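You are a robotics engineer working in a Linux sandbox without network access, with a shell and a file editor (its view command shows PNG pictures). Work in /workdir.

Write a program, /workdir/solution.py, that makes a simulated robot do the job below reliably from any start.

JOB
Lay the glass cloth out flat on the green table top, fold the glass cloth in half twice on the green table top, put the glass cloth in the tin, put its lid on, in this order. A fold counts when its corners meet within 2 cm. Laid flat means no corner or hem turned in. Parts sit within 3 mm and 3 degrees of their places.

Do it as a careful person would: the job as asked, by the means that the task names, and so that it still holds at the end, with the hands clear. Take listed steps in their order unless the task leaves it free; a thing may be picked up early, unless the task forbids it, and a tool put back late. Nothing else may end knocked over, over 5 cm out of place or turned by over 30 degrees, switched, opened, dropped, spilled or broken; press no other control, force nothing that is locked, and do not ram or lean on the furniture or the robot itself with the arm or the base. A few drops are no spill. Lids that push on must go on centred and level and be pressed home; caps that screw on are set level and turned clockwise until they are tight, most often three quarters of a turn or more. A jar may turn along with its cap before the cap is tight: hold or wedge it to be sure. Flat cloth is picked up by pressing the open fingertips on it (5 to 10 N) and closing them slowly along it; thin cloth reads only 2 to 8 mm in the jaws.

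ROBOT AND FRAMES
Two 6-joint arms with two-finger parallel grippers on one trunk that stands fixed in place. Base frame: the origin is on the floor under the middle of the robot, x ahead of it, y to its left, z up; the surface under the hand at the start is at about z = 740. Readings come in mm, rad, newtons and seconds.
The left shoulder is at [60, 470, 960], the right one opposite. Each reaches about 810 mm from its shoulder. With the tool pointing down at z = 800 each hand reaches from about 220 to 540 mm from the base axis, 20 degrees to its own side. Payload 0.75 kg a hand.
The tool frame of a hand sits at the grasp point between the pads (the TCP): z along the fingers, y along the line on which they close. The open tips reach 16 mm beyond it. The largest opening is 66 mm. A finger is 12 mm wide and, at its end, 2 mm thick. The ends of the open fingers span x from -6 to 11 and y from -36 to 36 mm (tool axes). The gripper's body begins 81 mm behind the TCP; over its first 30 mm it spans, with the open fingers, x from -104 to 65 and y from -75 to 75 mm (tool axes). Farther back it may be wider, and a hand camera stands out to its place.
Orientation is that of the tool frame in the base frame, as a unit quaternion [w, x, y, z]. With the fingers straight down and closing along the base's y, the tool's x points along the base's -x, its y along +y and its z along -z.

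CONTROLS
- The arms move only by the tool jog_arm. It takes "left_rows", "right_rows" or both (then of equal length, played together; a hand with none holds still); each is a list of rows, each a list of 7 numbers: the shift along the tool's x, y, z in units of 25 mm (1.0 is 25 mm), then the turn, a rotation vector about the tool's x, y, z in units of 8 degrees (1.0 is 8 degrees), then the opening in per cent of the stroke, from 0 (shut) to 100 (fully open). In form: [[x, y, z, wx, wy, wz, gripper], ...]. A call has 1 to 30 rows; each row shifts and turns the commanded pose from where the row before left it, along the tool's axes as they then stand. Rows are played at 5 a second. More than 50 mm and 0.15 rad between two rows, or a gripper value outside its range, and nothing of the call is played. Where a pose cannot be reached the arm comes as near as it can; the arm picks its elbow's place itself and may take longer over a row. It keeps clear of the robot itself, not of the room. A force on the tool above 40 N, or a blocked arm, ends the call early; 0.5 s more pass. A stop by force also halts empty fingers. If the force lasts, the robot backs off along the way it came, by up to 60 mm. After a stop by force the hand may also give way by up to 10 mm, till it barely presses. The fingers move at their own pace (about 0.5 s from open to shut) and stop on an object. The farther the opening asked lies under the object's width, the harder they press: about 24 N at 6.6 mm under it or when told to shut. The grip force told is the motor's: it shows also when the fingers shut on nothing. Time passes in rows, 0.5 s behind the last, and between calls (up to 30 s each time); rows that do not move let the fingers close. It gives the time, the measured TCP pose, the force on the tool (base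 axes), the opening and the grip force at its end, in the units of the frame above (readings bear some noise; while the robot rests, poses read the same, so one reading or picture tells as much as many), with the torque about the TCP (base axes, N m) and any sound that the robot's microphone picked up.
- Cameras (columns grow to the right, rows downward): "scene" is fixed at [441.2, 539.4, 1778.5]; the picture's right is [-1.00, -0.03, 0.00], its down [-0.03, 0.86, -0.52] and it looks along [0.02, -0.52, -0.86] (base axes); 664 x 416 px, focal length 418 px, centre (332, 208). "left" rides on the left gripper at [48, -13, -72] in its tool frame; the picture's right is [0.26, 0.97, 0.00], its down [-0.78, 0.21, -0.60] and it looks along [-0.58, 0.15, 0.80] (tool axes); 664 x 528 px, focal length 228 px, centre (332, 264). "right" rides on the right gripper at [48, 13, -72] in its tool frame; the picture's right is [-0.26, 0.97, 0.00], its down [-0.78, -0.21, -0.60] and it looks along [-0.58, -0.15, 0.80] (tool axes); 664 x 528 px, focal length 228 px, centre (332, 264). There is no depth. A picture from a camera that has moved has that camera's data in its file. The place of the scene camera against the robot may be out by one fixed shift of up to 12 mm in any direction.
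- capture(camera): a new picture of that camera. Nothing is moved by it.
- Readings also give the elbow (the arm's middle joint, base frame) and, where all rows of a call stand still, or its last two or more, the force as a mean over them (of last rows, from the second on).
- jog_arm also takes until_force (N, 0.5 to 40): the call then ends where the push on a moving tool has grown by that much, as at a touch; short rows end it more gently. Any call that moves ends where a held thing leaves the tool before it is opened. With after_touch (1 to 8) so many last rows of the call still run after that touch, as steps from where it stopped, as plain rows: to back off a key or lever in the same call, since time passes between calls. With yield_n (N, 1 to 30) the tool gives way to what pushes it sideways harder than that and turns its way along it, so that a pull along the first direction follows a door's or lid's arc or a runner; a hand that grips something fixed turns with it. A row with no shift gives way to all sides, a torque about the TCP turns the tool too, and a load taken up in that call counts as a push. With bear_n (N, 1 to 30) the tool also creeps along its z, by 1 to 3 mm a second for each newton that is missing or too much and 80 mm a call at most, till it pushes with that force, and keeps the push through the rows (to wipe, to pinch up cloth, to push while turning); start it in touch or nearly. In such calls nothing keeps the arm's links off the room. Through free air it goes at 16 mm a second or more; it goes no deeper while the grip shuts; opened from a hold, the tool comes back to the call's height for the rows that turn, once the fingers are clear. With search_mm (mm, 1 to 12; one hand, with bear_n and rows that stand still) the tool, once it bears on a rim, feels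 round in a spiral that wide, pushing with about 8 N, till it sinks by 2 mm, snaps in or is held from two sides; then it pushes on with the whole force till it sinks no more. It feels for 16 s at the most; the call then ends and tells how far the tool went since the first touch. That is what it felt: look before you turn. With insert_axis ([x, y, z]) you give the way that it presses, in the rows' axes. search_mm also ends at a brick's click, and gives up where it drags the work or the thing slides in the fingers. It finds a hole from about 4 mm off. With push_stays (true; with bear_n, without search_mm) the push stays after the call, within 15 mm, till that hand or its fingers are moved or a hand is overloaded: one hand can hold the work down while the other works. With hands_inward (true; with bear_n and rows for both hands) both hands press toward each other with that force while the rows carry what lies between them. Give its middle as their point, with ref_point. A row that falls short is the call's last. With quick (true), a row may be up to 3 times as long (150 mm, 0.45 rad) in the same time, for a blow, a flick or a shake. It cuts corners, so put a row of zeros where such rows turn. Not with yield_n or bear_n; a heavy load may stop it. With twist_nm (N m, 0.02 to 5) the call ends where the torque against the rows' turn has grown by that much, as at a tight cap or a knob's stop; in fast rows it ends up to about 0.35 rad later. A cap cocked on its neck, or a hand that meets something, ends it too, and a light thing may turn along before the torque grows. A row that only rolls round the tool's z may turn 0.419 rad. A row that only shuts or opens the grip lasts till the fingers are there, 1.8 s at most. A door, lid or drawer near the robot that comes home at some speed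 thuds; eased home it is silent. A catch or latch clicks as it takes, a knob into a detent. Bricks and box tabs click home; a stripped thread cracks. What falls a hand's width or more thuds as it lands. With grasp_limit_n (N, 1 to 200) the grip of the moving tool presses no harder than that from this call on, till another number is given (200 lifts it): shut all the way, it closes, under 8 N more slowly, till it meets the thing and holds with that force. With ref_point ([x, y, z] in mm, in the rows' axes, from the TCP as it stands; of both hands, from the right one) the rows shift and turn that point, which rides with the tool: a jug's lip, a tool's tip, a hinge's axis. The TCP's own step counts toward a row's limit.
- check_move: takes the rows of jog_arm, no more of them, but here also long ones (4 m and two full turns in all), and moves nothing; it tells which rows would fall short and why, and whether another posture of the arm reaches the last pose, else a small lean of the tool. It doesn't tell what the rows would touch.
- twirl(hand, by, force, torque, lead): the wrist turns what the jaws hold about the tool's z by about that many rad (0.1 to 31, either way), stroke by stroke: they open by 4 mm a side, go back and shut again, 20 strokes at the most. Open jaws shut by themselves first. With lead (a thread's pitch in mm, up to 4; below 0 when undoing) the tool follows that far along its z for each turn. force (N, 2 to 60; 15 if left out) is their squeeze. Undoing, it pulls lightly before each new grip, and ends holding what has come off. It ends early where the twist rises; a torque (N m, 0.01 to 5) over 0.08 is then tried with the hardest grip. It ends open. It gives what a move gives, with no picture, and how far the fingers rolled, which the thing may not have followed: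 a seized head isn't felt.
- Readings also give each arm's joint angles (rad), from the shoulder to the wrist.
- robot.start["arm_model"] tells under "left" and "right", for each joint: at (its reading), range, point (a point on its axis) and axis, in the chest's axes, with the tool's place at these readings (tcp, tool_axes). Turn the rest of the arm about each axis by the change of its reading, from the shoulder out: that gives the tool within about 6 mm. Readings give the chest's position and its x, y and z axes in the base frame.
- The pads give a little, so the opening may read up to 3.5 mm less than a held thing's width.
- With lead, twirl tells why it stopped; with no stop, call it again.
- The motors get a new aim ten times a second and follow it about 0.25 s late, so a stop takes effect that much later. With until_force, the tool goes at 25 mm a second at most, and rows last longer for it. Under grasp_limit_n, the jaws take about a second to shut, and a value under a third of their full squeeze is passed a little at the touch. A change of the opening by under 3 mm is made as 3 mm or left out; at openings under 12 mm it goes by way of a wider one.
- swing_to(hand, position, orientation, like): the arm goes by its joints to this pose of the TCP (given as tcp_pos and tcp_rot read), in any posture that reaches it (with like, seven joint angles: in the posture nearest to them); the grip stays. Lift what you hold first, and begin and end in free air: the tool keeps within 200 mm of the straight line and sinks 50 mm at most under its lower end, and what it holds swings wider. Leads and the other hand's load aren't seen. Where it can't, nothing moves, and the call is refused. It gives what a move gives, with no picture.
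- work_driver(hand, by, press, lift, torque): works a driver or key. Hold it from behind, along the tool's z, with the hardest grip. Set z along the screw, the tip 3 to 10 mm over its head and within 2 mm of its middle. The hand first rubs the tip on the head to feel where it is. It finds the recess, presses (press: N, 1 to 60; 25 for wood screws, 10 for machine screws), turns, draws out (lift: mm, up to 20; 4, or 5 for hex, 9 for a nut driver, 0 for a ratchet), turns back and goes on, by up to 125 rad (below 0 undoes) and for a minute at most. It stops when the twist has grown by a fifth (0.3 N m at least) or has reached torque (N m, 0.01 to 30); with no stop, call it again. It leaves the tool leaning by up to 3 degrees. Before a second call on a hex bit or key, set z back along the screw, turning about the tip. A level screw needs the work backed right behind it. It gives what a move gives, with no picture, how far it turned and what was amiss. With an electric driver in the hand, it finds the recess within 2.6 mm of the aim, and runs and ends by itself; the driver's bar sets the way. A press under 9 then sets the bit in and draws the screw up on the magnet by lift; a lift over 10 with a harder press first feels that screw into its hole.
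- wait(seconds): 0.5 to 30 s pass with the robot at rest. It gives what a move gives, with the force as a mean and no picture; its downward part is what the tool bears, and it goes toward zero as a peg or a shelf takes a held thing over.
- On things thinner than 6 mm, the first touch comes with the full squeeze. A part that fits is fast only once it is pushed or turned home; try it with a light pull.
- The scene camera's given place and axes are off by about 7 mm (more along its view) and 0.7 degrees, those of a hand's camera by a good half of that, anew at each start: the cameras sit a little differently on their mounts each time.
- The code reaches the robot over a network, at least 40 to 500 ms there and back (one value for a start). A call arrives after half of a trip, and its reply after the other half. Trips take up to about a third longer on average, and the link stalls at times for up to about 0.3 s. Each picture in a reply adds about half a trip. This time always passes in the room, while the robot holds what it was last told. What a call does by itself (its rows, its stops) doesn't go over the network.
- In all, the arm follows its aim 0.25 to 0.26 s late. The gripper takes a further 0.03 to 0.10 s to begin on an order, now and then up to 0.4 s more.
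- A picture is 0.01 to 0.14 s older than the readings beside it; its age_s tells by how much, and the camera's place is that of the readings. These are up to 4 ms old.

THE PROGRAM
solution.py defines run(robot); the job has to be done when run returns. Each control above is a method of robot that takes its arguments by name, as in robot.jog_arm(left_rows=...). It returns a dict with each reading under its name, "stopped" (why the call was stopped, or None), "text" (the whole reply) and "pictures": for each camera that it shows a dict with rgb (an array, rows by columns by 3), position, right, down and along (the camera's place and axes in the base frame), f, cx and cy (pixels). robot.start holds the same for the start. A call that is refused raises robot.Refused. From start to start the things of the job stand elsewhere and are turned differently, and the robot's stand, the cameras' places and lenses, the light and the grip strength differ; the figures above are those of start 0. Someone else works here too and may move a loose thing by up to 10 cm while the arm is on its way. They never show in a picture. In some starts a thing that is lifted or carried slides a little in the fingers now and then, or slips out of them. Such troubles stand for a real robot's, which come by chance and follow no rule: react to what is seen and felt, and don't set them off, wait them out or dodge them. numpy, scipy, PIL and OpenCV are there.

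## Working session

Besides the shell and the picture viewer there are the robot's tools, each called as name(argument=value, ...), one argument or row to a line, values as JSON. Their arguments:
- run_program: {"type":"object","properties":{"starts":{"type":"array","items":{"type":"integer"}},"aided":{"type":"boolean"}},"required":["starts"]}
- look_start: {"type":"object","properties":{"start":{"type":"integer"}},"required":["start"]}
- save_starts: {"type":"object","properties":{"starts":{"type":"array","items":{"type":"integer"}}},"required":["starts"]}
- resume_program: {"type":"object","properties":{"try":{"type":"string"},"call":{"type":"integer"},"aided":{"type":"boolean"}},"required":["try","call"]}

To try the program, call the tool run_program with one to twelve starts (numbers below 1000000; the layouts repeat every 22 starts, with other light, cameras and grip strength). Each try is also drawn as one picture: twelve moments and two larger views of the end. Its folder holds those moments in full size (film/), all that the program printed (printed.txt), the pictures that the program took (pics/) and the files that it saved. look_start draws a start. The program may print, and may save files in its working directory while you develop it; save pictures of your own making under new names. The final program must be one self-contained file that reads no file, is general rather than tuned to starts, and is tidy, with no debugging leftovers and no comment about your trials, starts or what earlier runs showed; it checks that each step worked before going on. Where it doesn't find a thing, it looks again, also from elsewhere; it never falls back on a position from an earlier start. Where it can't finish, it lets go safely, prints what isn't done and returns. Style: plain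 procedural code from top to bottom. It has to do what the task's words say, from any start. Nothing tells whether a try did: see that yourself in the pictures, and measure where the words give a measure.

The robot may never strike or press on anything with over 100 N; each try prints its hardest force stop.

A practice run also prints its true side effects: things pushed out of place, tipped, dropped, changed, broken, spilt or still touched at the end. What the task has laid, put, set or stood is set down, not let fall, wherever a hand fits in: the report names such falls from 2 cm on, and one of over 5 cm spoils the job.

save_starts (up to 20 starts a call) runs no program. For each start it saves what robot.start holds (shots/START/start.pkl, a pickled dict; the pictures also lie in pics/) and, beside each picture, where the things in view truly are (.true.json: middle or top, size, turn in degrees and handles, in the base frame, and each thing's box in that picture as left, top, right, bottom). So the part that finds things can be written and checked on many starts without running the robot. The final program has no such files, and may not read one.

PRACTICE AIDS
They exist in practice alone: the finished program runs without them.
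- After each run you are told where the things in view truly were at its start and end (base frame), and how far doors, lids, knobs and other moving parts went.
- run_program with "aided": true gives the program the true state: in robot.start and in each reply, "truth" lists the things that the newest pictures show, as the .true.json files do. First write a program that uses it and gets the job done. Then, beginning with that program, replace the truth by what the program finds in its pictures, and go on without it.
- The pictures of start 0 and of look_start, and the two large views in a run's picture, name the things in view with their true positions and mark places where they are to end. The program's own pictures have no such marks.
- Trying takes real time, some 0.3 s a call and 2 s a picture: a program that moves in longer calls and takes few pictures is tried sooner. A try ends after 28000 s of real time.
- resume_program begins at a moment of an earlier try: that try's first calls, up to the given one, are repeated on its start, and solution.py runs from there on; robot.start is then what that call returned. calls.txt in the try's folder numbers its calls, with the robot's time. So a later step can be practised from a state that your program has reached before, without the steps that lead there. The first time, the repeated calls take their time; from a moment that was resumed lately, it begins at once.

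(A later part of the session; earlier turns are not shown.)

```bash
cd /workdir; cat dev/lg.sh; G='ROUND|TRIAL|SOUND|PAIRS (LAID|NOW|PAD)|TURN|SLIPPED|stretched|SETUP' W=150 dev/lg.sh 041 0 1 2 3 4 5 | grep -v 'PAIRS NOW.*(.* .* .* .* .* [0-9][0-9][0-9])'
```

```text
#!/bin/bash
# lg.sh run starts... : compact log
r=$1; shift
for s in "$@"; do echo "== $s"; grep -E "${G:-ROUND|EMPTY|SLIP|LOST|UNFIN|FOLD|pull|TRUE (hang|fold)|corner .*\(\)$}" runs/${r}_start$s/log.txt | cut -c1-${W:-130}; done
== 0
  0.0 SETUP 0
 39.3 ROUND 0 0 area 0.24
 72.7 ROUND 0 1 area 0.33
132.0 ROUND 0 2 area 0.94
175.7 ROUND 0 3 area 1.02
221.3 ROUND 0 4 area 1.05
264.1 ROUND 0 5 area 1.06
286.8 SOUND 1 (2.30 2.70)
298.4 PAIRS LAID (7 8)
304.8 ROUND 1 5 area 0.54
304.8 PAIRS NOW (7 9)
304.8 TRIAL 1 open right oi 17.0 ci 17.0 F 5 rows 14 lim True back 0
328.5 SOUND 2 (3.8 10.6)
349.6 stretched 265.8 ((4.2 -11.6 7.1) (5.8 9.1 6.1))
358.1 ROUND 1 5 area 0.53
358.1 PAIRS NOW (10 10)
358.1 TRIAL 2 open right oi 12.0 ci 28.0 F 5 rows 14 lim False back 1
392.5 SOUND 2 (8.4 3.8)
414.4 stretched 266.8 ((4.3 -10.5 6.8) (4.7 10.0 6.4))
422.1 ROUND 1 5 area 0.52
422.1 PAIRS NOW (11 21)
475.0 ROUND 0 6 area 0.54
475.0 PAIRS NOW (22 27)
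522.6 ROUND 0 7 area 0.52
522.6 PAIRS NOW (17 19)
565.2 ROUND 0 8 area 0.51
565.2 PAIRS NOW (32 51)
610.8 ROUND 0 9 area 0.97
== 1
  0.0 SETUP 2
 29.4 ROUND 0 0 area 0.23
 69.0 ROUND 0 1 area 0.32
122.6 ROUND 0 2 area 1.03
170.6 ROUND 0 3 area 1.05
195.4 SOUND 1 (2.30 2.30)
208.7 PAIRS LAID (10 13)
216.1 ROUND 1 3 area 0.53
216.1 PAIRS NOW (10 13)
216.1 TRIAL 1 open left oi 17.0 ci 17.0 F 14 rows 5 lim False back 0
242.2 SOUND 2 (3.6 4.2)
267.5 stretched 256.6 ((5.7 -9.6 10.1) (5.5 11.6 11.9))
276.0 ROUND 1 3 area 0.53
276.0 PAIRS NOW (10 15)
276.0 TRIAL 2 open left oi 12.0 ci 17.0 F 14 rows 14 lim False back 1
313.7 SOUND 2 (3.6 4.0)
339.5 stretched 263.3 ((4.8 -8.2 11.1) (5.1 10.7 11.9))
347.6 ROUND 1 3 area 0.53
347.6 PAIRS NOW (10 17)
347.6 TRIAL 3 open left oi 12.0 ci 17.0 F 14 rows 14 lim False back 2
385.3 SOUND 2 (3.4 5.1)
407.0 stretched 265.2 ((5.6 -7.8 12.7) (4.5 9.9 14.1))
415.1 ROUND 1 3 area 0.53
415.1 PAIRS NOW (10 14)
415.1 TRIAL 4 open left oi 17.0 ci 7.0 F 14 rows 14 lim False back 3
454.3 SOUND 2 (4.6 4.6)
467.8 PAIRS LAID (13 18 26 30 34 43)
479.7 ROUND 2 3 area 0.27
479.7 PAIRS NOW (13 18 25 30 34 43)
500.6 PAIRS PADTAKEN (13 18 25 30 34 42)
503.2 PAIRS PADUP (12 18 26 30 35 42)
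512.1 ROUND 0 4 area 0.27
512.1 PAIRS NOW (13 19 26 30 35 43)
543.6 ROUND 0 5 area 0.28
543.6 PAIRS NOW (14 21 30 35 51 59)
596.2 ROUND 0 6 area 0.60
642.8 ROUND 0 7 area 0.94
== 2
  0.0 SETUP 0
 67.1 ROUND 0 0 area 0.30
102.6 ROUND 0 1 area 0.46
159.7 ROUND 0 2 area 1.00
213.8 ROUND 0 3 area 1.05
264.2 ROUND 0 4 area 1.05
317.4 ROUND 0 5 area 1.05
371.0 ROUND 0 6 area 1.05
420.8 ROUND 0 7 area 1.05
470.0 ROUND 0 8 area 1.06
517.7 ROUND 0 9 area 1.05
546.2 SOUND 1 (2.40 2.40)
562.4 PAIRS LAID (15 31)
570.7 ROUND 1 9 area 0.53
570.7 PAIRS NOW (14 29)
570.7 TRIAL 1 open left oi 17.0 ci 7.0 F 14 rows 14 lim False back 0
604.1 SOUND 2 (2.40 3.6)
630.9 stretched 256.3 ((5.4 -10.4 10.3) (4.7 12.9 14.1))
639.6 ROUND 1 9 area 0.52
639.6 PAIRS NOW (18 35)
== 3
  0.0 SETUP 2
 27.4 ROUND 0 0 area 0.24
 62.0 ROUND 0 1 area 0.34
108.8 ROUND 0 2 area 1.03
137.9 SOUND 1 (2.90 2.30)
149.9 PAIRS LAID (6 6)
157.7 ROUND 1 2 area 0.53
157.7 PAIRS NOW (6 6)
157.7 TRIAL 1 open left oi 12.0 ci 17.0 F 5 rows 5 lim True back 0
177.8 SOUND 2 (11.6 3.8)
214.3 stretched 260.7 ((4.9 -8.6 7.8) (4.1 12.0 9.0))
223.1 ROUND 1 2 area 0.51
223.1 PAIRS NOW (5 5)
223.1 TRIAL 2 open left oi 12.0 ci 28.0 F 14 rows 14 lim True back 1
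259.6 SOUND 2 (4.9 3.5)
286.9 stretched 259.9 ((5.8 -8.5 10.7) (1.60 7.9 16.4))
295.2 ROUND 1 2 area 0.52
295.2 PAIRS NOW (4 5)
295.2 TRIAL 3 open left oi 17.0 ci 17.0 F 5 rows 5 lim False back 2
319.5 SOUND 2 (3.8 4.1)
341.9 stretched 255.9 ((6.2 -9.8 11.5) (2.60 8.9 15.7))
349.6 ROUND 1 2 area 0.51
349.6 PAIRS NOW (5 6)
349.6 TRIAL 4 open left oi 28.0 ci 7.0 F 14 rows 14 lim False back 3
378.0 SOUND 2 (3.8 3.8)
400.8 stretched 260.2 ((6.0 -7.5 13.0) (-0.70 6.6 15.9))
408.6 ROUND 1 2 area 0.52
408.6 PAIRS NOW (6 15)
408.6 TRIAL 5 open left oi 12.0 ci 28.0 F 14 rows 14 lim False back 4
432.0 SOUND 2 (9.3 9.6)
444.3 PAIRS LAID (20 67)
455.0 ROUND 2 2 area 0.35
455.0 PAIRS NOW (21 67)
471.5 PAIRS PADTAKEN (17 64)
473.7 PAIRS PADUP (15 66)
481.4 ROUND 0 3 area 0.35
481.4 PAIRS NOW (15 65)
526.7 ROUND 0 4 area 1.00
576.2 ROUND 0 5 area 1.05
625.9 ROUND 0 6 area 1.05
== 4
  0.0 SETUP 0
 40.0 ROUND 0 0 area 0.29
 85.9 ROUND 0 1 area 0.39
135.0 ROUND 0 2 area 0.58
191.3 ROUND 0 3 area 1.00
243.9 ROUND 0 4 area 1.05
303.9 ROUND 0 5 area 1.06
335.1 SOUND 1 (2.10 2.40)
362.4 ROUND 0 5 area 0.98
417.2 ROUND 0 6 area 1.05
448.6 SOUND 1 (2.40 2.40)
467.1 PAIRS LAID (4 10)
475.9 ROUND 1 6 area 0.54
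475.9 PAIRS NOW (5 9)
475.9 TRIAL 1 open left oi 17.0 ci 17.0 F 5 rows 14 lim True back 0
512.6 SOUND 2 (11.5 3.8)
543.6 stretched 263.3 ((4.1 -7.3 6.7) (3.4 11.2 6.8))
553.8 ROUND 1 6 area 0.53
553.8 PAIRS NOW (4 8)
553.8 TRIAL 2 open left oi 17.0 ci 7.0 F 5 rows 14 lim False back 1
594.6 SOUND 2 (3.5 3.1)
644.5 stretched 270.9 ((4.0 -7.3 6.0) (3.5 10.2 8.8))
653.2 ROUND 1 6 area 0.52
653.2 PAIRS NOW (5 8)
== 5
  0.0 SETUP 2
 31.2 ROUND 0 0 area 0.26
 67.8 ROUND 0 1 area 0.41
122.8 ROUND 0 2 area 1.00
190.9 ROUND 0 3 area 0.76
199.7 ROUND 0 4 area 0.76
240.6 ROUND 0 5 area 1.02
240.6 TURN [472.5 27.8] -11.7
257.3 ROUND 0 6 area 1.02
298.6 ROUND 0 7 area 1.06
323.4 SOUND 1 (2.30 2.30)
335.3 PAIRS LAID (7 18)
342.5 ROUND 1 7 area 0.54
342.5 PAIRS NOW (7 18)
342.5 TRIAL 1 open left oi 28.0 ci 7.0 F 14 rows 14 lim True back 0
375.5 SOUND 2 (4.6 4.6)
395.0 stretched 256.1 ((5.8 -9.5 11.0) (4.0 11.6 10.7))
403.4 ROUND 1 7 area 0.52
403.4 PAIRS NOW (10 15)
403.4 TRIAL 2 open left oi 28.0 ci 7.0 F 14 rows 5 lim True back 1
437.3 SOUND 2 (6.0 10.6)
458.2 stretched 260.3 ((5.1 -8.9 11.7) (3.8 10.0 10.7))
466.4 ROUND 1 7 area 0.52
466.4 PAIRS NOW (11 14)
466.4 TRIAL 3 open left oi 12.0 ci 17.0 F 14 rows 14 lim False back 2
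504.6 SOUND 2 (3.7 5.3)
532.8 stretched 266.1 ((2.80 -5.2 13.9) (2.70 8.0 14.2))
540.3 ROUND 1 7 area 0.53
540.3 PAIRS NOW (10 11)
580.8 ROUND 0 8 area 0.94
618.2 ROUND 0 9 area 1.05
```

```bash
cd /workdir; G='ROUND|TRIAL|SOUND|PAIRS (LAID|NOW|PAD)|TURN|SLIPPED|SETUP' W=150 dev/lg.sh 041 7 9 10 13 16 18 | grep -v 'PAIRS NOW.*(.* .* .* .* .* [0-9][0-9][0-9])'
```

```text
== 7
  0.0 SETUP 0
 17.8 ROUND 0 0 area 0.26
 57.1 ROUND 0 1 area 0.48
112.2 ROUND 0 2 area 1.03
146.9 SOUND 1 (2.30 2.30)
163.9 PAIRS LAID (6 7)
173.0 ROUND 1 2 area 0.53
173.0 PAIRS NOW (6 7)
173.0 TRIAL 1 open left oi 28.0 ci 7.0 F 14 rows 5 lim False back 0
214.6 SOUND 2 (2.30 3.0)
270.9 ROUND 1 2 area 0.52
270.9 PAIRS NOW (6 7)
270.9 TRIAL 2 open left oi 12.0 ci 17.0 F 14 rows 14 lim True back 1
305.0 SOUND 2 (11.2 4.0)
344.2 ROUND 1 2 area 0.53
344.2 PAIRS NOW (6 8)
344.2 TRIAL 3 open left oi 12.0 ci 28.0 F 5 rows 5 lim False back 2
384.0 SOUND 2 (4.0 3.3)
419.6 ROUND 1 2 area 0.52
419.6 PAIRS NOW (5 8)
419.6 TRIAL 4 open left oi 17.0 ci 17.0 F 5 rows 5 lim True back 3
445.4 SOUND 2 (4.6 4.3)
462.9 PAIRS LAID (9 14 15 35 43 48)
475.6 ROUND 2 2 area 0.28
475.6 PAIRS NOW (10 15 16 36 43 48)
501.2 PAIRS PADTAKEN (12 13 14 38 48 50)
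504.7 PAIRS PADUP (12 12 14 37 48 50)
514.1 ROUND 0 3 area 0.28
514.1 PAIRS NOW (11 14 18 37 49 55)
555.3 ROUND 0 4 area 0.31
555.3 PAIRS NOW (14 27 32 36 41 48)
598.8 ROUND 0 5 area 0.30
598.8 PAIRS NOW (13 22 29 34 45 46)
667.5 ROUND 0 6 area 0.30
667.5 PAIRS NOW (12 31 34 36 44 49)
== 9
  0.0 SETUP 2
 35.7 ROUND 0 0 area 0.23
 97.4 ROUND 0 1 area 0.35
154.5 ROUND 0 2 area 0.96
204.2 ROUND 0 3 area 1.05
233.4 SOUND 1 (2.40 2.60)
250.3 PAIRS LAID (11 11)
258.8 ROUND 1 3 area 0.53
258.8 PAIRS NOW (10 11)
258.8 TRIAL 1 open right oi 12.0 ci 28.0 F 5 rows 14 lim False back 0
296.5 SOUND 2 (6.2 4.6)
332.4 ROUND 1 3 area 0.51
332.4 PAIRS NOW (9 9)
332.4 TRIAL 2 open right oi 12.0 ci 17.0 F 5 rows 5 lim True back 1
358.4 SOUND 2 (3.6 4.3)
398.4 ROUND 1 3 area 0.53
398.4 PAIRS NOW (9 12)
398.4 TRIAL 3 open right oi 12.0 ci 28.0 F 14 rows 5 lim False back 2
433.9 SOUND 2 (4.1 4.8)
450.5 PAIRS LAID (8 24 37 42 57 63)
464.1 ROUND 2 3 area 0.28
464.1 PAIRS NOW (8 24 36 41 55 62)
490.4 PAIRS PADTAKEN (8 25 40 45 58 64)
493.7 PAIRS PADUP (7 25 40 44 58 63)
503.0 ROUND 0 4 area 0.28
503.0 PAIRS NOW (8 25 40 44 58 63)
573.3 ROUND 0 5 area 0.34
573.3 PAIRS NOW (16 65)
634.3 ROUND 0 6 area 0.39
== 10
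  0.0 SETUP 0
 28.8 ROUND 0 0 area 0.25
 68.9 ROUND 0 1 area 0.41
132.6 ROUND 0 2 area 1.02
173.8 ROUND 0 3 area 1.04
199.6 SOUND 1 (2.20 1.90)
214.2 ROUND 0 3 area 0.98
264.5 ROUND 0 4 area 1.03
310.5 ROUND 0 5 area 1.05
337.6 SOUND 1 (2.60 1.90)
351.8 ROUND 0 5 area 0.99
398.0 ROUND 0 6 area 1.03
429.2 SOUND 1 (2.20 3.0)
443.0 PAIRS LAID (2 17)
450.5 ROUND 1 6 area 0.52
450.5 PAIRS NOW (2 17)
450.5 TRIAL 1 open left oi 17.0 ci 17.0 F 14 rows 14 lim False back 0
484.4 SOUND 2 (4.4 3.3)
522.1 ROUND 1 6 area 0.52
522.1 PAIRS NOW (3 15)
522.1 TRIAL 2 open left oi 28.0 ci 7.0 F 14 rows 5 lim False back 1
553.2 SOUND 2 (4.4 3.3)
591.0 ROUND 1 6 area 0.51
591.0 PAIRS NOW (3 14)
591.0 TRIAL 3 open left oi 12.0 ci 17.0 F 14 rows 5 lim False back 2
622.8 SOUND 2 (3.7 3.3)
659.8 ROUND 1 6 area 0.51
659.8 PAIRS NOW (7 11)
== 13
  0.0 SETUP 2
 39.5 ROUND 0 0 area 0.23
 72.6 ROUND 0 1 area 0.27
133.4 ROUND 0 2 area 1.01
175.0 ROUND 0 3 area 1.06
219.3 ROUND 0 4 area 1.06
261.1 ROUND 0 5 area 1.06
306.3 ROUND 0 6 area 1.05
351.0 ROUND 0 7 area 1.06
390.7 SOUND 1 (2.40 2.70)
403.5 PAIRS LAID (10 25)
410.6 ROUND 1 7 area 0.54
410.6 PAIRS NOW (10 25)
410.6 TRIAL 1 open right oi 17.0 ci 7.0 F 14 rows 5 lim True back 0
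437.9 SOUND 2 (2.20 4.2)
470.6 ROUND 1 7 area 0.54
470.6 PAIRS NOW (20 31)
517.8 ROUND 0 8 area 0.54
517.8 PAIRS NOW (28 38)
569.5 ROUND 0 9 area 0.53
569.5 PAIRS NOW (17 28)
615.8 ROUND 0 10 area 0.53
615.8 PAIRS NOW (11 23)
== 16
  0.0 SETUP 0
 37.7 ROUND 0 0 area 0.25
103.5 ROUND 0 1 area 0.33
148.1 ROUND 0 2 area 0.38
207.5 ROUND 0 3 area 0.82
207.5 TURN [411.4 147.7] -179.1
234.2 ROUND 0 4 area 0.49
295.1 ROUND 0 5 area 0.89
295.1 TURN [380.0 196.7] 172.1
321.7 ROUND 0 6 area 0.52
392.6 ROUND 0 7 area 0.99
392.6 TURN [398.3 153.3] -168.0
419.2 ROUND 0 8 area 0.55
470.3 ROUND 0 9 area 1.02
483.1 ROUND 0 10 area 1.02
514.6 SOUND 1 (2.20 2.90)
533.4 PAIRS LAID (9 13)
544.5 ROUND 1 10 area 0.52
544.5 PAIRS NOW (9 12)
544.5 TRIAL 1 open left oi 17.0 ci 7.0 F 14 rows 14 lim False back 0
583.7 SOUND 2 (4.0 3.3)
618.7 ROUND 1 10 area 0.51
618.7 PAIRS NOW (9 12)
== 18
  0.0 SETUP 2
 28.3 ROUND 0 0 area 0.20
 62.5 ROUND 0 1 area 0.24
 97.3 ROUND 0 2 area 0.24
145.4 ROUND 0 3 area 0.70
187.0 ROUND 0 4 area 0.82
234.2 ROUND 0 5 area 1.06
255.7 SOUND 1 (2.20 2.20)
267.8 PAIRS LAID (7 12)
274.6 ROUND 1 5 area 0.54
274.6 PAIRS NOW (6 12)
274.6 TRIAL 1 open right oi 17.0 ci 17.0 F 14 rows 14 lim True back 0
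300.8 SOUND 2 (3.8 4.2)
334.0 ROUND 1 5 area 0.53
334.0 PAIRS NOW (10 11)
381.8 ROUND 0 6 area 0.53
381.8 PAIRS NOW (9 15)
430.0 ROUND 0 7 area 0.53
430.0 PAIRS NOW (14 20)
473.0 ROUND 0 8 area 0.53
473.0 PAIRS NOW (12 13)
521.0 ROUND 0 9 area 0.53
521.0 PAIRS NOW (22 37)
565.0 ROUND 0 10 area 0.53
565.0 PAIRS NOW (21 31)
628.0 ROUND 0 11 area 0.50
```

```bash
cd /workdir; for s in 1 7 9; do echo == $s; grep -E 'TRIAL|TRUE (sound|taken|HANG|LAID)|grips|SOUND|PAIRS' runs/041_start$s/log.txt | awk '/TRIAL/{buf=""} {buf=buf"\n"$0} /PAIRS LAID \(.* .* .*/{print buf}' | cut -c1-170; done
```

```text
== 1

415.1 TRIAL 4 open left oi 17.0 ci 7.0 F 14 rows 14 lim False back 3
454.3 SOUND 2 (4.6 4.6)
454.3 TRUE sound open 0.43 top 786.0 ((384 252 741) (503 -25 743) (510 -12 753) (387 249 750))
454.3 TRUE taken open 0.43 top 786.0 ((384 252 741) (503 -25 743) (510 -12 753) (387 249 750))
454.3 grips (4.6 4.6) 151.0
462.4 TRUE HANG open 0.06 top 952.0 ((607 65 768) (631 58 772) (646 76 793) (597 72 787))
462.4 PAIRS HANG (23 25 31 40 48 50)
462.4 grips (4.6 4.2)
467.8 TRUE LAID open 0.25 top 779.0 ((502 61 743) (506 52 752) (499 77 751) (471 74 741))
467.8 PAIRS LAID (13 18 26 30 34 43)
== 7

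419.6 TRIAL 4 open left oi 17.0 ci 17.0 F 5 rows 5 lim True back 3
445.4 SOUND 2 (4.6 4.3)
445.4 TRUE sound open 0.43 top 774.0 ((409 226 741) (489 -72 741) (497 -36 746) (408 225 746))
445.4 TRUE taken open 0.43 top 775.0 ((409 226 741) (489 -72 741) (497 -36 746) (408 225 746))
445.4 grips (4.6 4.3) 130.6
456.0 TRUE HANG open 0.06 top 939.0 ((610 70 769) (616 44 742) (636 64 768) (598 69 774))
456.0 PAIRS HANG (13 27 38 38 39 44)
456.0 grips (4.3 4.0)
462.9 TRUE LAID open 0.25 top 769.0 ((489 71 743) (504 39 741) (487 77 750) (476 78 741))
462.9 PAIRS LAID (9 14 15 35 43 48)
== 9

398.4 TRIAL 3 open right oi 12.0 ci 28.0 F 14 rows 5 lim False back 2
433.9 SOUND 2 (4.1 4.8)
433.9 TRUE sound open 0.42 top 785.0 ((499 42 750) (409 -242 741) (408 -243 750) (498 30 749))
433.9 TRUE taken open 0.42 top 785.0 ((499 42 750) (409 -242 741) (408 -243 750) (498 30 749))
433.9 grips (4.1 4.8) 122.2
443.8 TRUE HANG open 0.07 top 957.0 ((644 -32 769) (647 -73 791) (636 -83 793) (645 -50 795))
443.8 PAIRS HANG (15 23 32 34 47 57)
443.8 grips (3.8 4.8)
450.5 TRUE LAID open 0.26 top 780.0 ((495 -21 753) (490 -77 746) (487 -82 741) (482 -41 750))
450.5 PAIRS LAID (8 24 37 42 57 63)
```

```bash
cd /workdir; cat dev/cp.py; python3 dev/cp.py a 3 0.9 041:1:454.3l:454.3r:454.3s:462.4l:462.4r:462.4s 041:9:433.9l:433.9r:433.9s:443.8l:443.8r:443.8s
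```

```text
# cp.py out cols scale run:start:time+cam[:...]  first picture of that camera at or after the time
import sys; sys.path.insert(0,'/workdir/dev')
import dl,cv2,numpy as np
ims=[]; sc=float(sys.argv[3])
for a in sys.argv[4:]:
    run,s,*ts=a.split(':'); caps=dl.load('/workdir/runs/%s_start%s'%(run,s))
    for t in ts:
        h={'l':'left','r':'right','s':'scene'}[t[-1]]
        c=[c for c in caps if c['cam']==h and c['read']['time']>=float(t[:-1])-.06][0]; im=c['pic']['rgb']
        im=cv2.resize(im[30:300,200:540],(664,528),interpolation=cv2.INTER_CUBIC) if h=='scene' else im
        im=cv2.resize(im,None,fx=sc,fy=sc,interpolation=cv2.INTER_AREA)
        cv2.putText(im,'%s %.0f%s'%(s,c['read']['time'],h[0]),(2,12),0,.45,(255,255,0),1); ims.append(im)
dl.grid(ims,int(sys.argv[2]),sys.argv[1])
```

View /workdir/view/a.png

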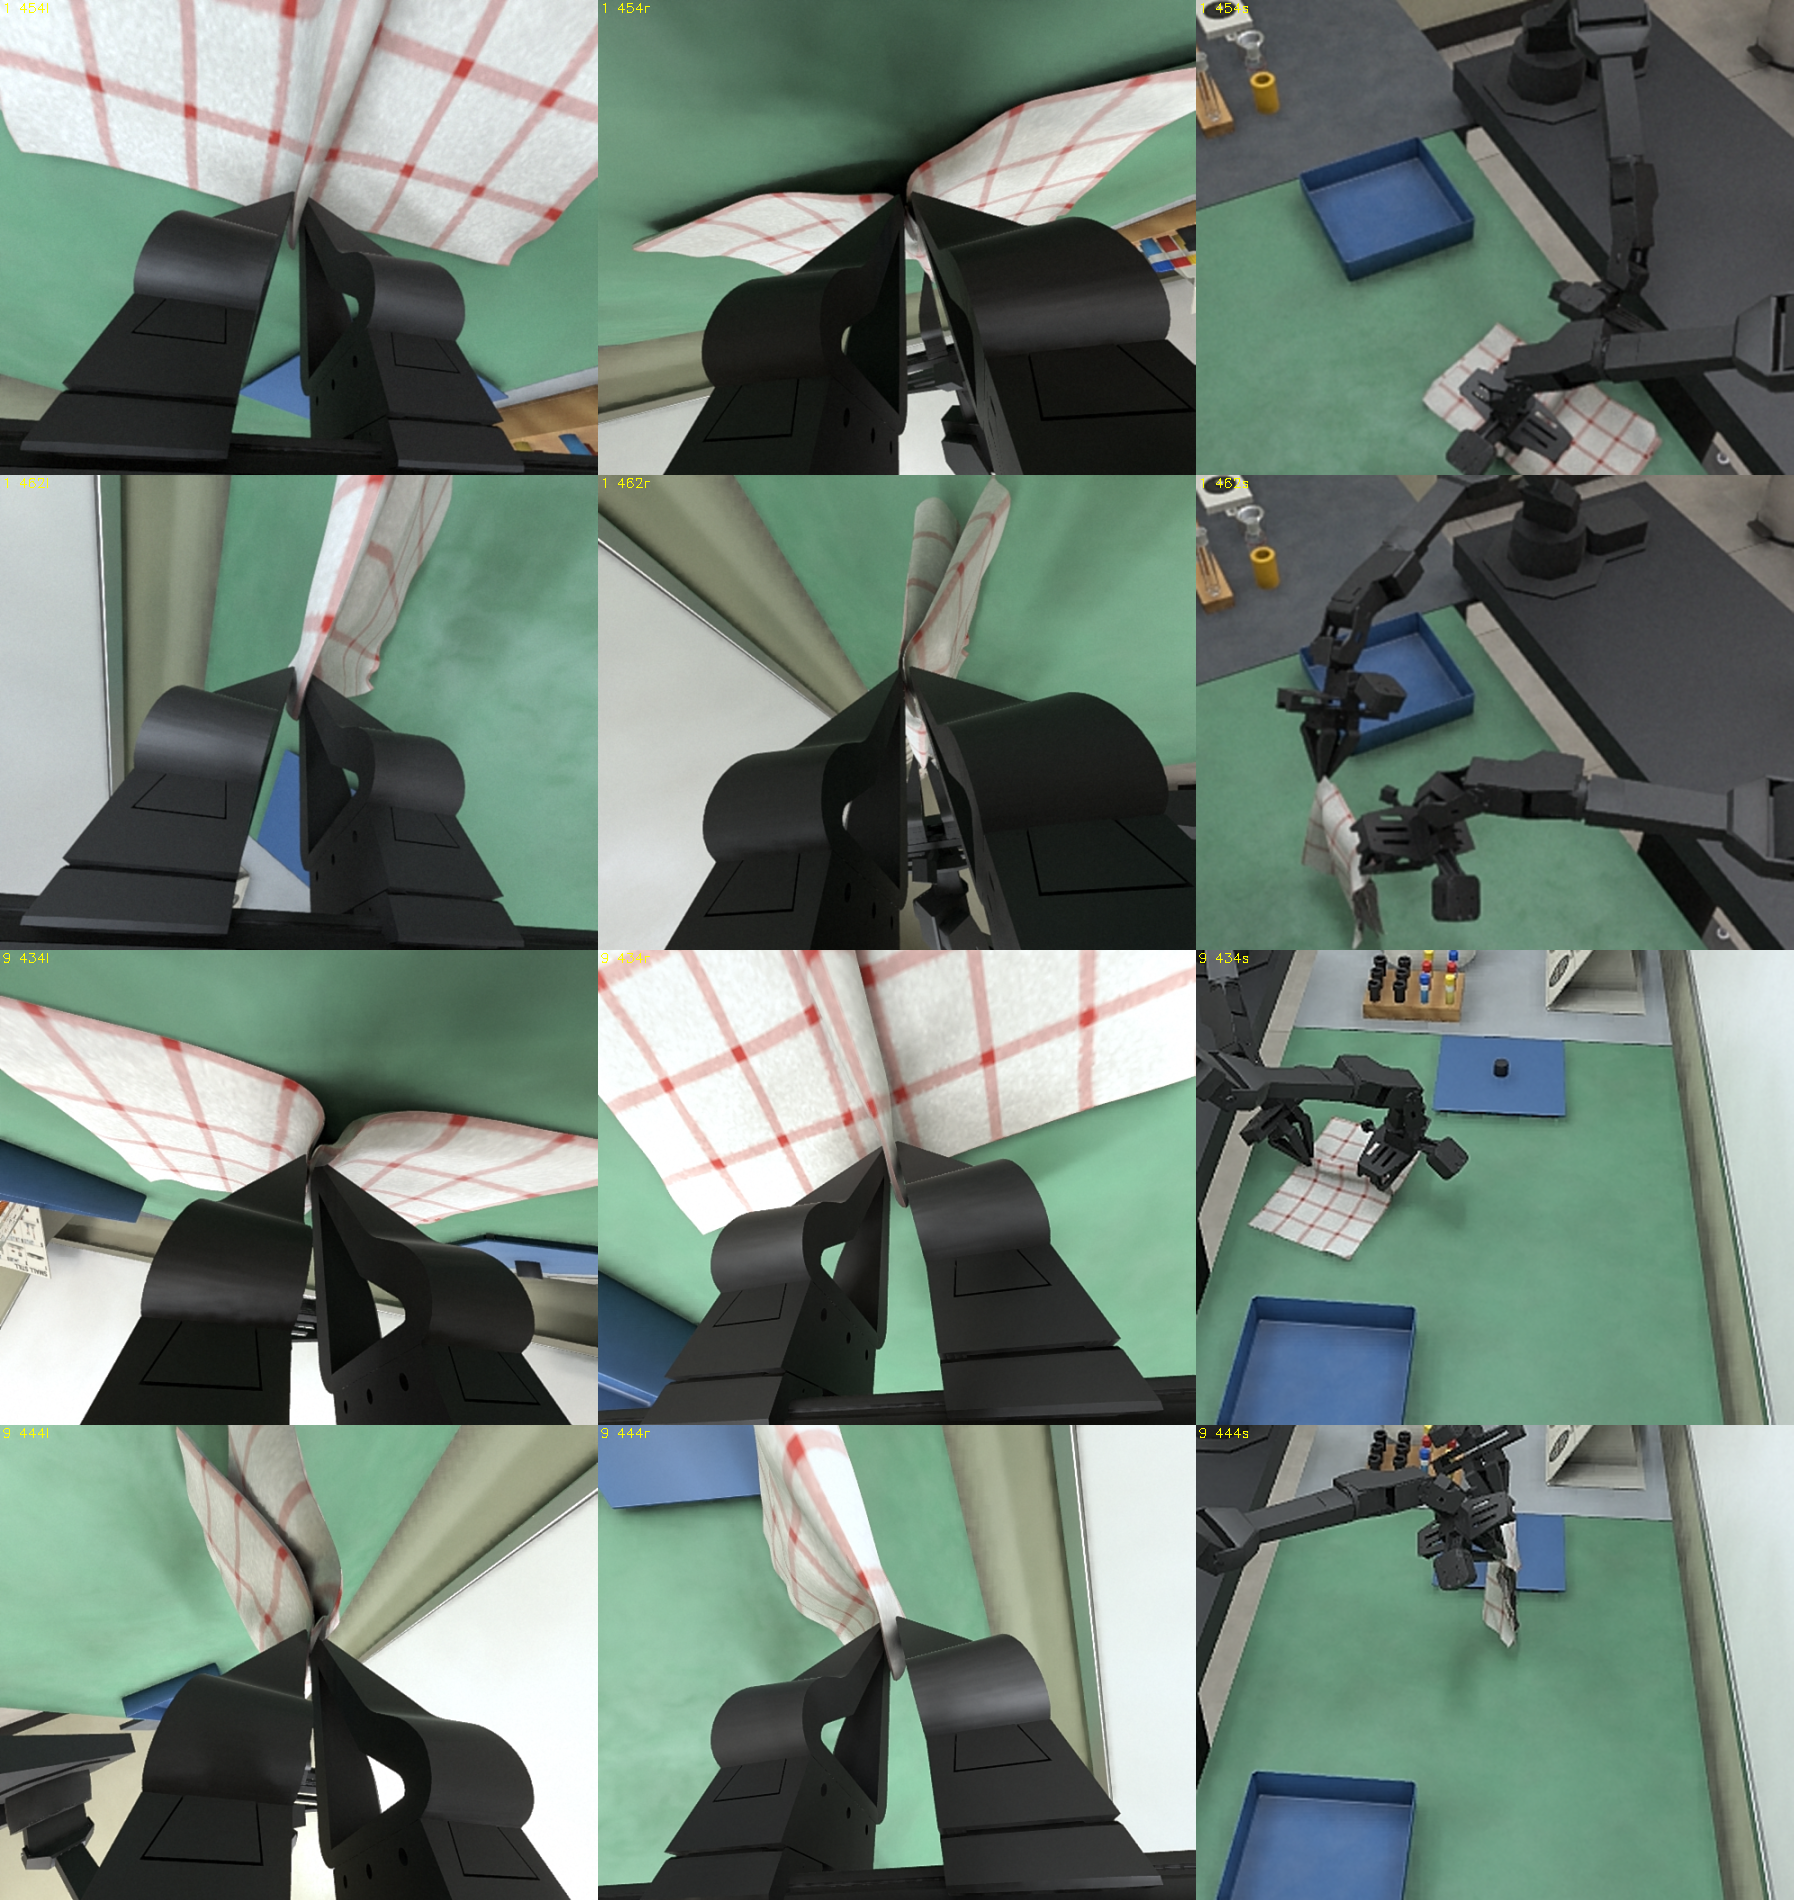

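```bash
cd /workdir
ls runs | tr '\n' ' ' | cut -c1-3000; echo; for v in 4 5 6 7; do ls -la dev/parts_v$v/p6.py; done
```

```text
003_start1 004_start1 004_start10 004_start3 004_start4 005_start0 005_start1 005_start10 005_start2 005_start3 005_start4 005_start5 005_start6 005_start7 005_start8 005_start9 006_start11 006_start12 006_start13 006_start14 006_start15 006_start16 006_start17 006_start18 006_start19 006_start20 006_start21 007_start1 007_start6 007_start8 008_start0 008_start1 008_start13 008_start16 008_start18 008_start2 008_start20 008_start3 008_start4 008_start5 008_start7 008_start9 009_start3 010_start3 011_start3 012_start0 012_start1 012_start13 012_start16 012_start18 012_start2 012_start20 012_start3 012_start4 012_start5 012_start7 012_start9 013_start0 013_start1 013_start13 013_start16 013_start18 013_start2 013_start20 013_start3 013_start4 013_start5 013_start7 013_start9 014_start9 015_start9 016_start9 017_start9 018_start5 019_start9 020_start9 021_start9 022_start9 023_start9 024_start9 025_start9 026_start9 027_start9 028_start9 029_start0 029_start1 029_start10 029_start13 029_start16 029_start18 029_start2 029_start3 029_start4 029_start5 029_start6 029_start7 030_start9 031_start9 032_start9 033_start9 034_start9 035_start9 036_start9 037_start9 038_start9 039_start0 039_start1 039_start10 039_start13 039_start16 039_start18 039_start2 039_start3 039_start4 039_start5 039_start7 039_start9 040_start0 040_start1 040_start10 040_start13 040_start16 040_start18 040_start2 040_start3 040_start4 040_start5 040_start7 040_start9 041_start0 041_start1 041_start10 041_start13 041_start16 041_start18 041_start2 041_start3 041_start4 041_start5 041_start7 041_start9 

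-rw-r--r-- 1 agent agent 5683 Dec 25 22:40 dev/parts_v4/p6.py
-rw-r--r-- 1 agent agent 8680 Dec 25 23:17 dev/parts_v5/p6.py
-rw-r--r-- 1 agent agent 7367 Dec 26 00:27 dev/parts_v6/p6.py
-rw-r--r-- 1 agent agent 9005 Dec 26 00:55 dev/parts_v7/p6.py
```

```bash
cd /workdir; cat dev/parts_v5/p6.py | head -170
```

```text
# ---------------------------------------------------------------- folding

def overhang(hand, shots, outward):
    """How far the corner by a hand lies beyond its tips, toward that bearing and away from the other hand.

    The first picture is that hand's. Returns None if the corner is not in view.
    """
    tip = corrected(hand, shots[0]["tcp"], shots[0]["tool"])[0][:2]
    ways = np.array([direction(outward), direction(outward - SIDE[hand] * 90)])
    view = table_view(shots, tip + [25, 15] @ ways, 110, 0.7)
    if view["outline"] is None or view["seen"].sum() < 15:
        return None
    edge = (view["outline"][view["seen"]] - tip) @ ways.T
    reach = np.percentile(edge[distance(edge, edge[np.argmax(edge.sum(axis=1))]) < 30], 92, axis=0)
    cells = np.clip((tip + (reach + [[6, -4], [-4, 6]]) @ ways - view["origin"]) / view["cell"], 0, len(view["known"]) - 1)
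    draw("over" + hand[0], view, [tip, tip + reach @ ways])  #D
    return reach if view["known"][cells[:, 1].astype(int), cells[:, 0].astype(int)].all() else None


def misses(ends, held_by):
    """By how much each hand's end (x, y) is off if its corner is to meet the free one below."""
    shots = {hand: snap(hand) for hand in HANDS}
    found = {}
    for hand in HANDS:
        free = overhang(hand, [shots[hand], shots[OTHER[hand]]], 180)
        if free is not None:
            found[hand] = pose_of(hand)[0][:2] + (free - held_by[hand]) * [-1, SIDE[hand]] + [4, 0] - ends[hand]
    note("misses", found)  #D
    return {hand: found.get(hand, found.get(OTHER[hand], np.zeros(2))) for hand in HANDS}


def lay_double(span, near, y, held_by):
    """Drag half of the hanging cloth out and bring the held corners back onto the free ones.

    If the free end comes to lie amiss, the cloth is lifted again and the hands allow for it.
    Returns whether it was held to the end.
    """
    inset = np.mean([held[0] for held in held_by.values()])
    drop, slide, slant = CLOTH - inset, 54.0, 0.0

    def abreast_at(x):
        return {hand: np.array([x, y + SIDE[hand] * span / 2]) for hand in HANDS}

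    def stations(places, steps):
        return [{hand: at(places[hand] + [ahead, 0], TABLE + z + SIDE[hand] * slant / 2 * min(z / 170, 1))
                 for hand in HANDS} for ahead, z in steps]

    for attempt in range(3):
        if not carry(stations(abreast_at(near), [(30, drop + 65), (0, drop + 45)]), 220):
            return False
        if attempt == 0:
            slant = pose_of("right")[0][2] - pose_of("left")[0][2]
        ends = abreast_at(near + slide + inset)
        back, high = 210 - slide - inset, drop - 152
        carry(stations(abreast_at(near), [(7, drop + 28), (95, drop - 42), (210, high)]), 200)
        true_cloth("out", True)  #D
        if not carry(stations(ends, [(share * back, rise * high) for share, rise in
                                     ((0.92, 0.97), (0.62, 0.71), (0.3, 0.4))]), 140):
            return False
        miss = misses(ends, held_by)
        along, aside = (miss["left"] + miss["right"]) / 2
        true_cloth("mid", True)  #D
        if abs(along) < 20 and abs(aside) < 16 or attempt == 2:
            break
        slide, slant = slide + 0.7 * along, slant - 0.9 * aside * span / drop
        note("AGAIN", slide, slant)  #D
        carry(stations(abreast_at(near), [(150, high + 60), (80, drop)]), 200)
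    for steps in ([(14, 38)], [(0, 17)]):
        aside = (miss["left"][1] + miss["right"][1]) / 2
        ends = {hand: ends[hand] + [miss[hand][0], aside] for hand in HANDS}
        carry(stations(ends, steps), 100)
        miss = misses(ends, held_by)
    aside = np.mean([ends[hand][1] - pose_of(hand)[0][1] for hand in HANDS])
    home_in({hand: np.array([ends[hand][0], pose_of(hand)[0][1] + aside]) for hand in HANDS}, 2.5, 2)
    true_cloth("end", True)  #D
    return all(holds_cloth(hand) for hand in HANDS)


def fold(corners, layers, near, y):
    """Fold the cloth by its two near corners, so that they end up on the other two, a little beyond near."""
    spots = {"left": corner_spot(corners[0], layers, True, care=layers),
             "right": corner_spot(corners[1], layers, True)}
    outward = bearing(corners[0]["place"] - corners[1]["place"]) + 90
    if not take(spots):
        return False
    held_by = {hand: overhang(hand, [state["pressed"][hand]], outward) for hand in HANDS}
    note("held", held_by)  #D
    for hand, spot in spots.items():
        if held_by[hand] is None:
            held_by[hand] = np.full(2, distance(pinch_place(spot), spot["place"]) / np.sqrt(2))
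    true_cloth("taken", True); [snap(hand) for hand in HANDS]  #D
    span = corners[0]["side"] - 3 - held_by["left"][1] - held_by["right"][1] - 5 * (1 + layers)
    note("span", span, hands_apart())  #D
    middle = (pose_of("left")[0][:2] + pose_of("right")[0][:2]) / 2
    stations = []
    for share, z in ((0, 60), (0.1, 200), (0.3, 330), (0.65, 390)):
        centre = middle + share * ([near + 30, y] - middle) - (1 - share) * z / 4 * direction(outward)
        run = direction(90 + (1 - share) * wrapped(outward - 180))
        stations.append({hand: at(centre + SIDE[hand] * (span - 6) / 2 * run, TABLE + z) for hand in HANDS})
    if not (carry(stations, 180) and lay_double(span, near, y, held_by)):
        set_down()
        return False
    let_go(HANDS, TABLE + 3 * layers)
    true_cloth("free", True); [snap(hand) for hand in HANDS]  #D
    return True


def twist(centre, angle, goal):
    """Press the open fingertips on the cloth's centre and slide it to goal, turning it by up to angle.

    Returns by how much the hand turned.
    """
    hand = "left" if centre[1] + goal[1] > 0 else "right"
    shares = np.linspace(0, 1, 5)
    places = [centre + share * (goal - centre) for share in shares]
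    for turn in angle * np.array([1.0, 0.7, 0.4, 0.0]):
        headings = azimuth(hand, centre) + (shares - 0.5) * turn
        tilts = [least_tilt(hand, at(place, TABLE), heading, high=30, margin=8)
                 for place, heading in zip(places, headings)]
        if None not in tilts:
            break
    else:
        return 0.0
    park([OTHER[hand]])
    travel({hand: (at(centre, TABLE + 50), tool_axes(headings[0], max(tilts)), STROKE)}, height=865.0)
    move({hand: (at(centre, TABLE + 20), None, None)}, speed=100, rest=3)
    press({hand: centre})
    sunk = aim_of(hand)[0] - at(centre, 0)
    follow({hand: [(at(place, 0) + sunk, tool_axes(heading, max(tilts)), None)
                   for place, heading in zip(places[1:], headings[1:])]}, speed=60)
    snap(hand)  #D
    move({hand: (at(goal, TABLE + 80), None, None)}, speed=120)
    return turn


def turn_cloth(view, angle, goal):
    """Turn the folded cloth by about angle from square with the table and bring it to goal. Returns its plan."""
    def lie_of(view, expected):
        return expected + wrapped(cv2.minAreaRect(view["outline"].astype(np.float32))[2] - expected, 90)

    lie = lie_of(view, 0.0)
    for _ in range(4):
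        if abs(angle - lie) < 14 and distance(view["centre"], goal) < 30:
            break
        turned = twist(view["centre"], 1.2 * (angle - lie), goal)
        view = survey(goal)
        note("twisted", turned, lie_of(view, lie + 0.75 * turned) - lie, view["centre"] - goal)  #D
        lie = lie_of(view, lie + 0.75 * turned)
    return view


def is_folded(view, length, width):
    """Whether the cloth is a rectangle of that size, as it is only if its layers lie on each other."""
    corners = rectangle(view, 0)
    note("folded?", corners and [np.array([c[k] for c in corners]) for k in ("side", "missing", "bend")])  #D
    return bool(corners) and all(abs(corner["side"] - side - 5) < 16 and corner["missing"] < 22
                                 for corner, side in zip(corners, (length, width) * 2))


def fold_twice(view):
    """Fold the flat cloth, turn it and fold it again. Returns its plan, or None if a fold went wrong."""
    middle = state["middle"]
    if not fold(rectangle(view, 0), 1, 295.0, middle):
        return None
    view = survey(np.array([430.0, middle]))
    draw("fold1", view); dump_state("fold1"); pairs("FOLD1")  #D
    if not is_folded(view, CLOTH, CLOTH / 2):
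        return None
    view = turn_cloth(view, -90, np.array([455.0, middle]))
```

```bash
cd /workdir; for r in 026 027 028 030 031 032; do echo "== $r"; grep -E 'TRUE (taken|out|mid|end|free|sound|LAID|HANG)|PAIRS|closed|lifted|held|misses|SLIP|EMPTY|AGAIN|UNFIN|VARIANT' runs/${r}_start9/log.txt | cut -c1-150 | head -24; done
```

```text
== 026
239.6 LOST stopped in row 8 (right hand): the held thing left the tool; the commanded pose is now the measured one ((left [270.8 68.4 757.5] [269.3 72
247.1 TRUE taken open 0.89 top 773.0 ((246 86 747) (262 -238 773) (592 -259 746) (581 96 750))
257.6 TRUE out open 0.52 top 927.0 ((512 83 899) (519 -237 927) (377 -258 744) (383 94 743))
260.6 TRUE mid open 0.47 top 821.0 ((387 84 801) (395 -240 821) (378 -258 744) (384 94 743))
== 027
239.6 LOST stopped in row 8 (right hand): the held thing left the tool; the commanded pose is now the measured one ((left [270.8 68.4 757.5] [269.3 72
247.1 TRUE taken open 0.89 top 771.0 ((245 85 747) (261 -238 771) (592 -259 746) (581 96 750))
256.7 TRUE out open 0.52 top 927.0 ((512 83 899) (519 -238 927) (376 -257 744) (382 94 743))
259.8 TRUE mid open 0.48 top 824.0 ((403 82 814) (409 -240 821) (377 -257 744) (383 94 743))
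259.8 free left=[43.9 31.4] right=[50.3 27.4] held left=[19.8 18.8] right=[19.6 19.0] ends left=[400.4 75.6] right=[394.2 -243.2]
264.3 TRUE end open 0.48 top 772.0 ((381 84 761) (378 -238 772) (377 -257 744) (383 94 743))
273.9 TRUE free open 0.48 top 760.0 ((376 88 742) (374 -248 753) (378 -258 741) (383 97 741))
327.4 TRUE taken open 0.45 top 768.0 ((256 -92 754) (555 -225 752) (568 -226 743) (252 -95 745))
337.1 TRUE out open 0.25 top 929.0 ((461 -151 919) (378 -219 741) (360 -214 746) (458 -152 908))
340.1 TRUE mid open 0.24 top 822.0 ((350 -155 811) (378 -219 741) (361 -215 746) (346 -157 800))
340.1 free left=[27.2 -15.4] right=[16.7 75.0] held left=[31.1 19.9] right=[33.0 26.2] ends left=[374.6 -61.9] right=[387.4 -194.0]
343.9 TRUE end open 0.23 top 777.0 ((367 -199 767) (378 -219 741) (361 -215 747) (364 -200 754))
359.1 TRUE free open 0.23 top 775.0 ((364 -201 754) (361 -200 741) (344 -194 744) (353 -190 745))
387.3 LOST stopped in row 10 (right hand): the held thing left the tool; the commanded pose is now the measured one ((right [373.5 -154.4 760.8] [373.
396.6 TRUE pad lifted open 0.22 top 812.0 ((352 -189 795) (357 -205 741) (339 -176 783) (352 -183 789))
411.9 TRUE in tin held open 0.25 top 806.0 ((333 -564 771) (468 -459 745) (320 -561 754) (331 -557 764))
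== 028
239.6 LOST stopped in row 8 (right hand): the held thing left the tool; the commanded pose is now the measured one ((left [271.7 71.5 757.5] [267.3 76
245.9 closed left=([1.53 -6.4 3.8] 3.6 0.00) right=([0.26 5.3 3.2] 3.8 0.00)
247.1 held left=[19.5 18.3] right=[21.1 20.2]
247.1 TRUE taken open 0.88 top 770.0 ((245 86 748) (257 -245 770) (589 -262 745) (582 92 750))
256.6 TRUE out open 0.53 top 927.0 ((479 84 901) (488 -244 927) (335 -252 744) (353 99 743))
259.5 misses left=[4.5 14.1] right=[-11.3 -3.7]
259.5 TRUE mid open 0.52 top 821.0 ((386 86 796) (397 -244 821) (336 -253 744) (353 100 743))
262.6 misses left=[0.35 8.8] right=[-0.61 -8.8]
265.1 misses left=[0.77 9.2] right=[-6.7 -7.4]
267.3 TRUE end open 0.50 top 775.0 ((355 91 755) (344 -239 775) (323 -250 744) (354 100 743))
272.1 TRUE free open 0.51 top 760.0 ((355 90 746) (335 -242 759) (324 -249 745) (354 101 743))
278.5 PAIRS FOLD1 (11 19)
300.4 PAIRS TWIST (12 18)
319.9 LOST stopped in row 9 (right hand): the held thing left the tool; the commanded pose is now the measured one ((left [316.4 -23.9 758.3] [310.7 -
321.5 closed left=([4.9 -14.3 5.0] 9.8 0.00) right=([4.6 10.6 4.3] 3.6 -35.0)
322.8 held left=[27.2 23.2] right=[13.8 29.5]
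322.8 TRUE taken open 0.44 top 768.0 ((603 6 746) (293 -18 762) (281 -13 750) (614 9 742))
332.2 TRUE out open 0.25 top 932.0 ((342 59 748) (441 34 922) (432 38 919) (286 -13 745))
335.1 misses left=[45.9 8.8] right=[13.1 -23.2]
335.1 TRUE mid open 0.27 top 834.0 ((340 59 748) (352 29 824) (343 33 818) (286 -16 745))
335.1 AGAIN 74.7 1.12
343.8 TRUE out open 0.27 top 933.0 ((346 62 748) (438 31 923) (441 -113 799) (288 -49 748))
346.7 misses left=[24.1 18.0] right=[-16.4 -52.7]
346.7 TRUE mid open 0.30 top 834.0 ((346 63 748) (368 29 824) (447 -88 754) (290 -54 748))
== 030
221.7 VARIANT 0
247.8 closed left=([3.9 -19.6 3.1] 8.6 0.00) right=([3.3 19.6 2.70] 7.0 0.00)
249.8 TRUE taken open 0.94 top 756.0 ((245 59 743) (253 -235 742) (591 -263 746) (589 91 750))
259.7 TRUE out open 0.53 top 925.0 ((395 200 912) (549 -34 894) (476 -146 745) (262 131 743))
266.2 TRUE mid open 0.49 top 823.0 ((297 137 810) (448 -103 785) (476 -146 745) (263 131 743))
269.8 TRUE end open 0.50 top 766.0 ((282 109 749) (466 -113 744) (477 -146 744) (263 131 743))
281.1 TRUE free open 0.50 top 764.0 ((265 124 743) (476 -143 749) (474 -157 741) (259 125 741))
287.6 PAIRS FOLD1 (6 16)
313.3 closed left=([8.4 -6.7 4.8] 4.1 -10.0) right=([7.9 9.1 6.7] 10.6 0.00)
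314.8 TRUE taken open 0.44 top 763.0 ((281 117 743) (453 -130 747) (460 -140 741) (278 117 741))
329.9 TRUE end open 0.32 top 775.0 ((467 -112 742) (458 -127 741) (526 70 741) (338 84 741))
340.5 PAIRS FOLD2 (18 184 191 202 235 244)
== 031
221.7 VARIANT 1
247.1 closed left=([4.7 -18.4 3.1] 7.2 0.00) right=([3.6 21.4 2.60] 2.40 0.00)
248.4 TRUE taken open 0.94 top 757.0 ((246 59 745) (254 -233 742) (591 -260 746) (588 94 750))
258.2 TRUE out open 0.51 top 925.0 ((396 200 916) (547 -33 892) (480 -138 744) (264 139 743))
264.5 TRUE mid open 0.47 top 822.0 ((297 138 813) (447 -103 784) (480 -138 744) (264 139 743))
268.1 TRUE end open 0.47 top 766.0 ((285 116 753) (467 -105 743) (481 -138 743) (265 139 743))
279.7 TRUE free open 0.48 top 769.0 ((265 131 743) (477 -134 749) (479 -149 742) (265 131 741))
286.3 PAIRS FOLD1 (2 17)
304.5 LOST stopped in row 3 (left hand): the held thing left the tool; the commanded pose is now the measured one ((left [409.7 211.9 767.9] [400.5 21
310.1 closed left=([9.6 -10.3 14.2] 8.2 0.00) right=([5.1 8.4 8.5] 10.3 -0.00)
311.5 TRUE taken open 0.46 top 775.0 ((280 128 742) (451 -130 748) (460 -143 741) (279 125 741))
321.6 TRUE out open 0.35 top 912.0 ((494 -80 866) (302 -98 741) (307 -13 741) (472 97 774))
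327.9 TRUE mid open 0.29 top 823.0 ((361 -69 781) (303 -99 741) (306 -13 741) (435 112 756))
331.4 TRUE end open 0.28 top 790.0 ((349 -71 747) (303 -100 741) (306 -14 741) (418 113 759))
344.9 TRUE free open 0.30 top 775.0 ((292 -79 743) (266 -110 741) (262 -19 741) (385 111 759))
358.6 PAIRS FOLD2 (41 67 91 180 212 252)
== 032
221.7 VARIANT 0
251.3 closed left=([2.49 -4.1 3.5] 6.2 0.00) right=([2.60 2.65 1.81] 3.6 0.00)
252.7 TRUE taken open 0.91 top 756.0 ((259 93 745) (279 -256 751) (598 -247 746) (574 106 750))
259.0 TRUE HANG open 0.12 top 928.0 ((624 88 749) (645 -255 771) (658 -249 744) (664 99 763))
259.0 PAIRS HANG (31 44)
265.1 TRUE LAID open 0.53 top 757.0 ((483 98 741) (485 -257 741) (521 -248 742) (495 107 749))
265.1 PAIRS LAID (17 37)
267.1 LOST stopped in row 3 (right hand): the held thing left the tool; the commanded pose is now the measured one ((left [352.7 90.6 798.3] [455.4 85
270.3 TRUE HANG open 0.27 top 935.0 ((639 149 768) (485 -111 741) (512 -134 741) (656 124 780))
270.3 PAIRS HANG (33 35)
270.3 TRUE LAID open 0.28 top 935.0 ((623 145 768) (485 -111 741) (512 -134 741) (661 125 781))
270.3 PAIRS LAID (35 45)
279.6 TRUE HANG open 0.24 top 938.0 ((605 162 781) (514 -98 741) (546 -114 741) (689 107 780))
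279.6 PAIRS HANG (36 100 266 272 278 285)
279.6 TRUE LAID open 0.24 top 938.0 ((611 164 781) (514 -98 741) (546 -114 741) (684 109 780))
279.6 PAIRS LAID (36 91)
297.9 PAIRS FOLD1 (35 104 263 271 311 314)
306.8 PAIRS FOLD2 (35 104 263 271 311 314)
```

```bash
cd /workdir; grep -hE 'PADVAR|PADTAKEN|PADUP|grips|closed|lifted' runs/041_start{1,7,9}/log.txt | grep -B3 -A2 'TRUE PADTAKEN' | cut -c1-140; python3 dev/cp.py a 4 0.7 041:1:500.6r 041:3:471.5r 041:7:501.2r 041:9:490.4r 041:1:479.7l:479.7r 041:7:475.6l:475.6r
```

```text
479.7 PADVAR (4 28.0 -10.0 0.00)
498.9 closed right=([2.57 -1.94 1.90] 1.30)
500.6 lifted (1.30)
500.6 TRUE PADTAKEN open 0.25 top 784.0 ((500 60 743) (503 51 752) (498 76 752) (470 75 741))
500.6 PAIRS PADTAKEN (13 18 25 30 34 42)
503.2 TRUE PADUP open 0.23 top 822.0 ((489 67 744) (491 58 752) (485 83 752) (457 81 741))
--
475.6 PADVAR (4 22.0 -8.0 0.00)
499.3 closed right=([0.74 -0.41 4.4] 6.3)
501.2 lifted (1.70)
501.2 TRUE PADTAKEN open 0.27 top 765.0 ((486 74 743) (503 40 741) (483 83 750) (474 81 741))
501.2 PAIRS PADTAKEN (12 13 14 38 48 50)
504.7 TRUE PADUP open 0.26 top 784.0 ((480 77 743) (499 45 741) (476 86 750) (468 84 741))
--
464.1 PADVAR (4 42.0 -10.0 0.00)
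488.5 closed right=([1.80 2.68 4.6] 7.2)
490.4 lifted (5.0)
490.4 TRUE PADTAKEN open 0.27 top 765.0 ((484 -17 756) (485 -74 746) (481 -79 741) (470 -37 751))
490.4 PAIRS PADTAKEN (8 25 40 45 58 64)
493.7 TRUE PADUP open 0.26 top 798.0 ((473 -24 758) (475 -80 745) (472 -85 741) (459 -44 752))
```

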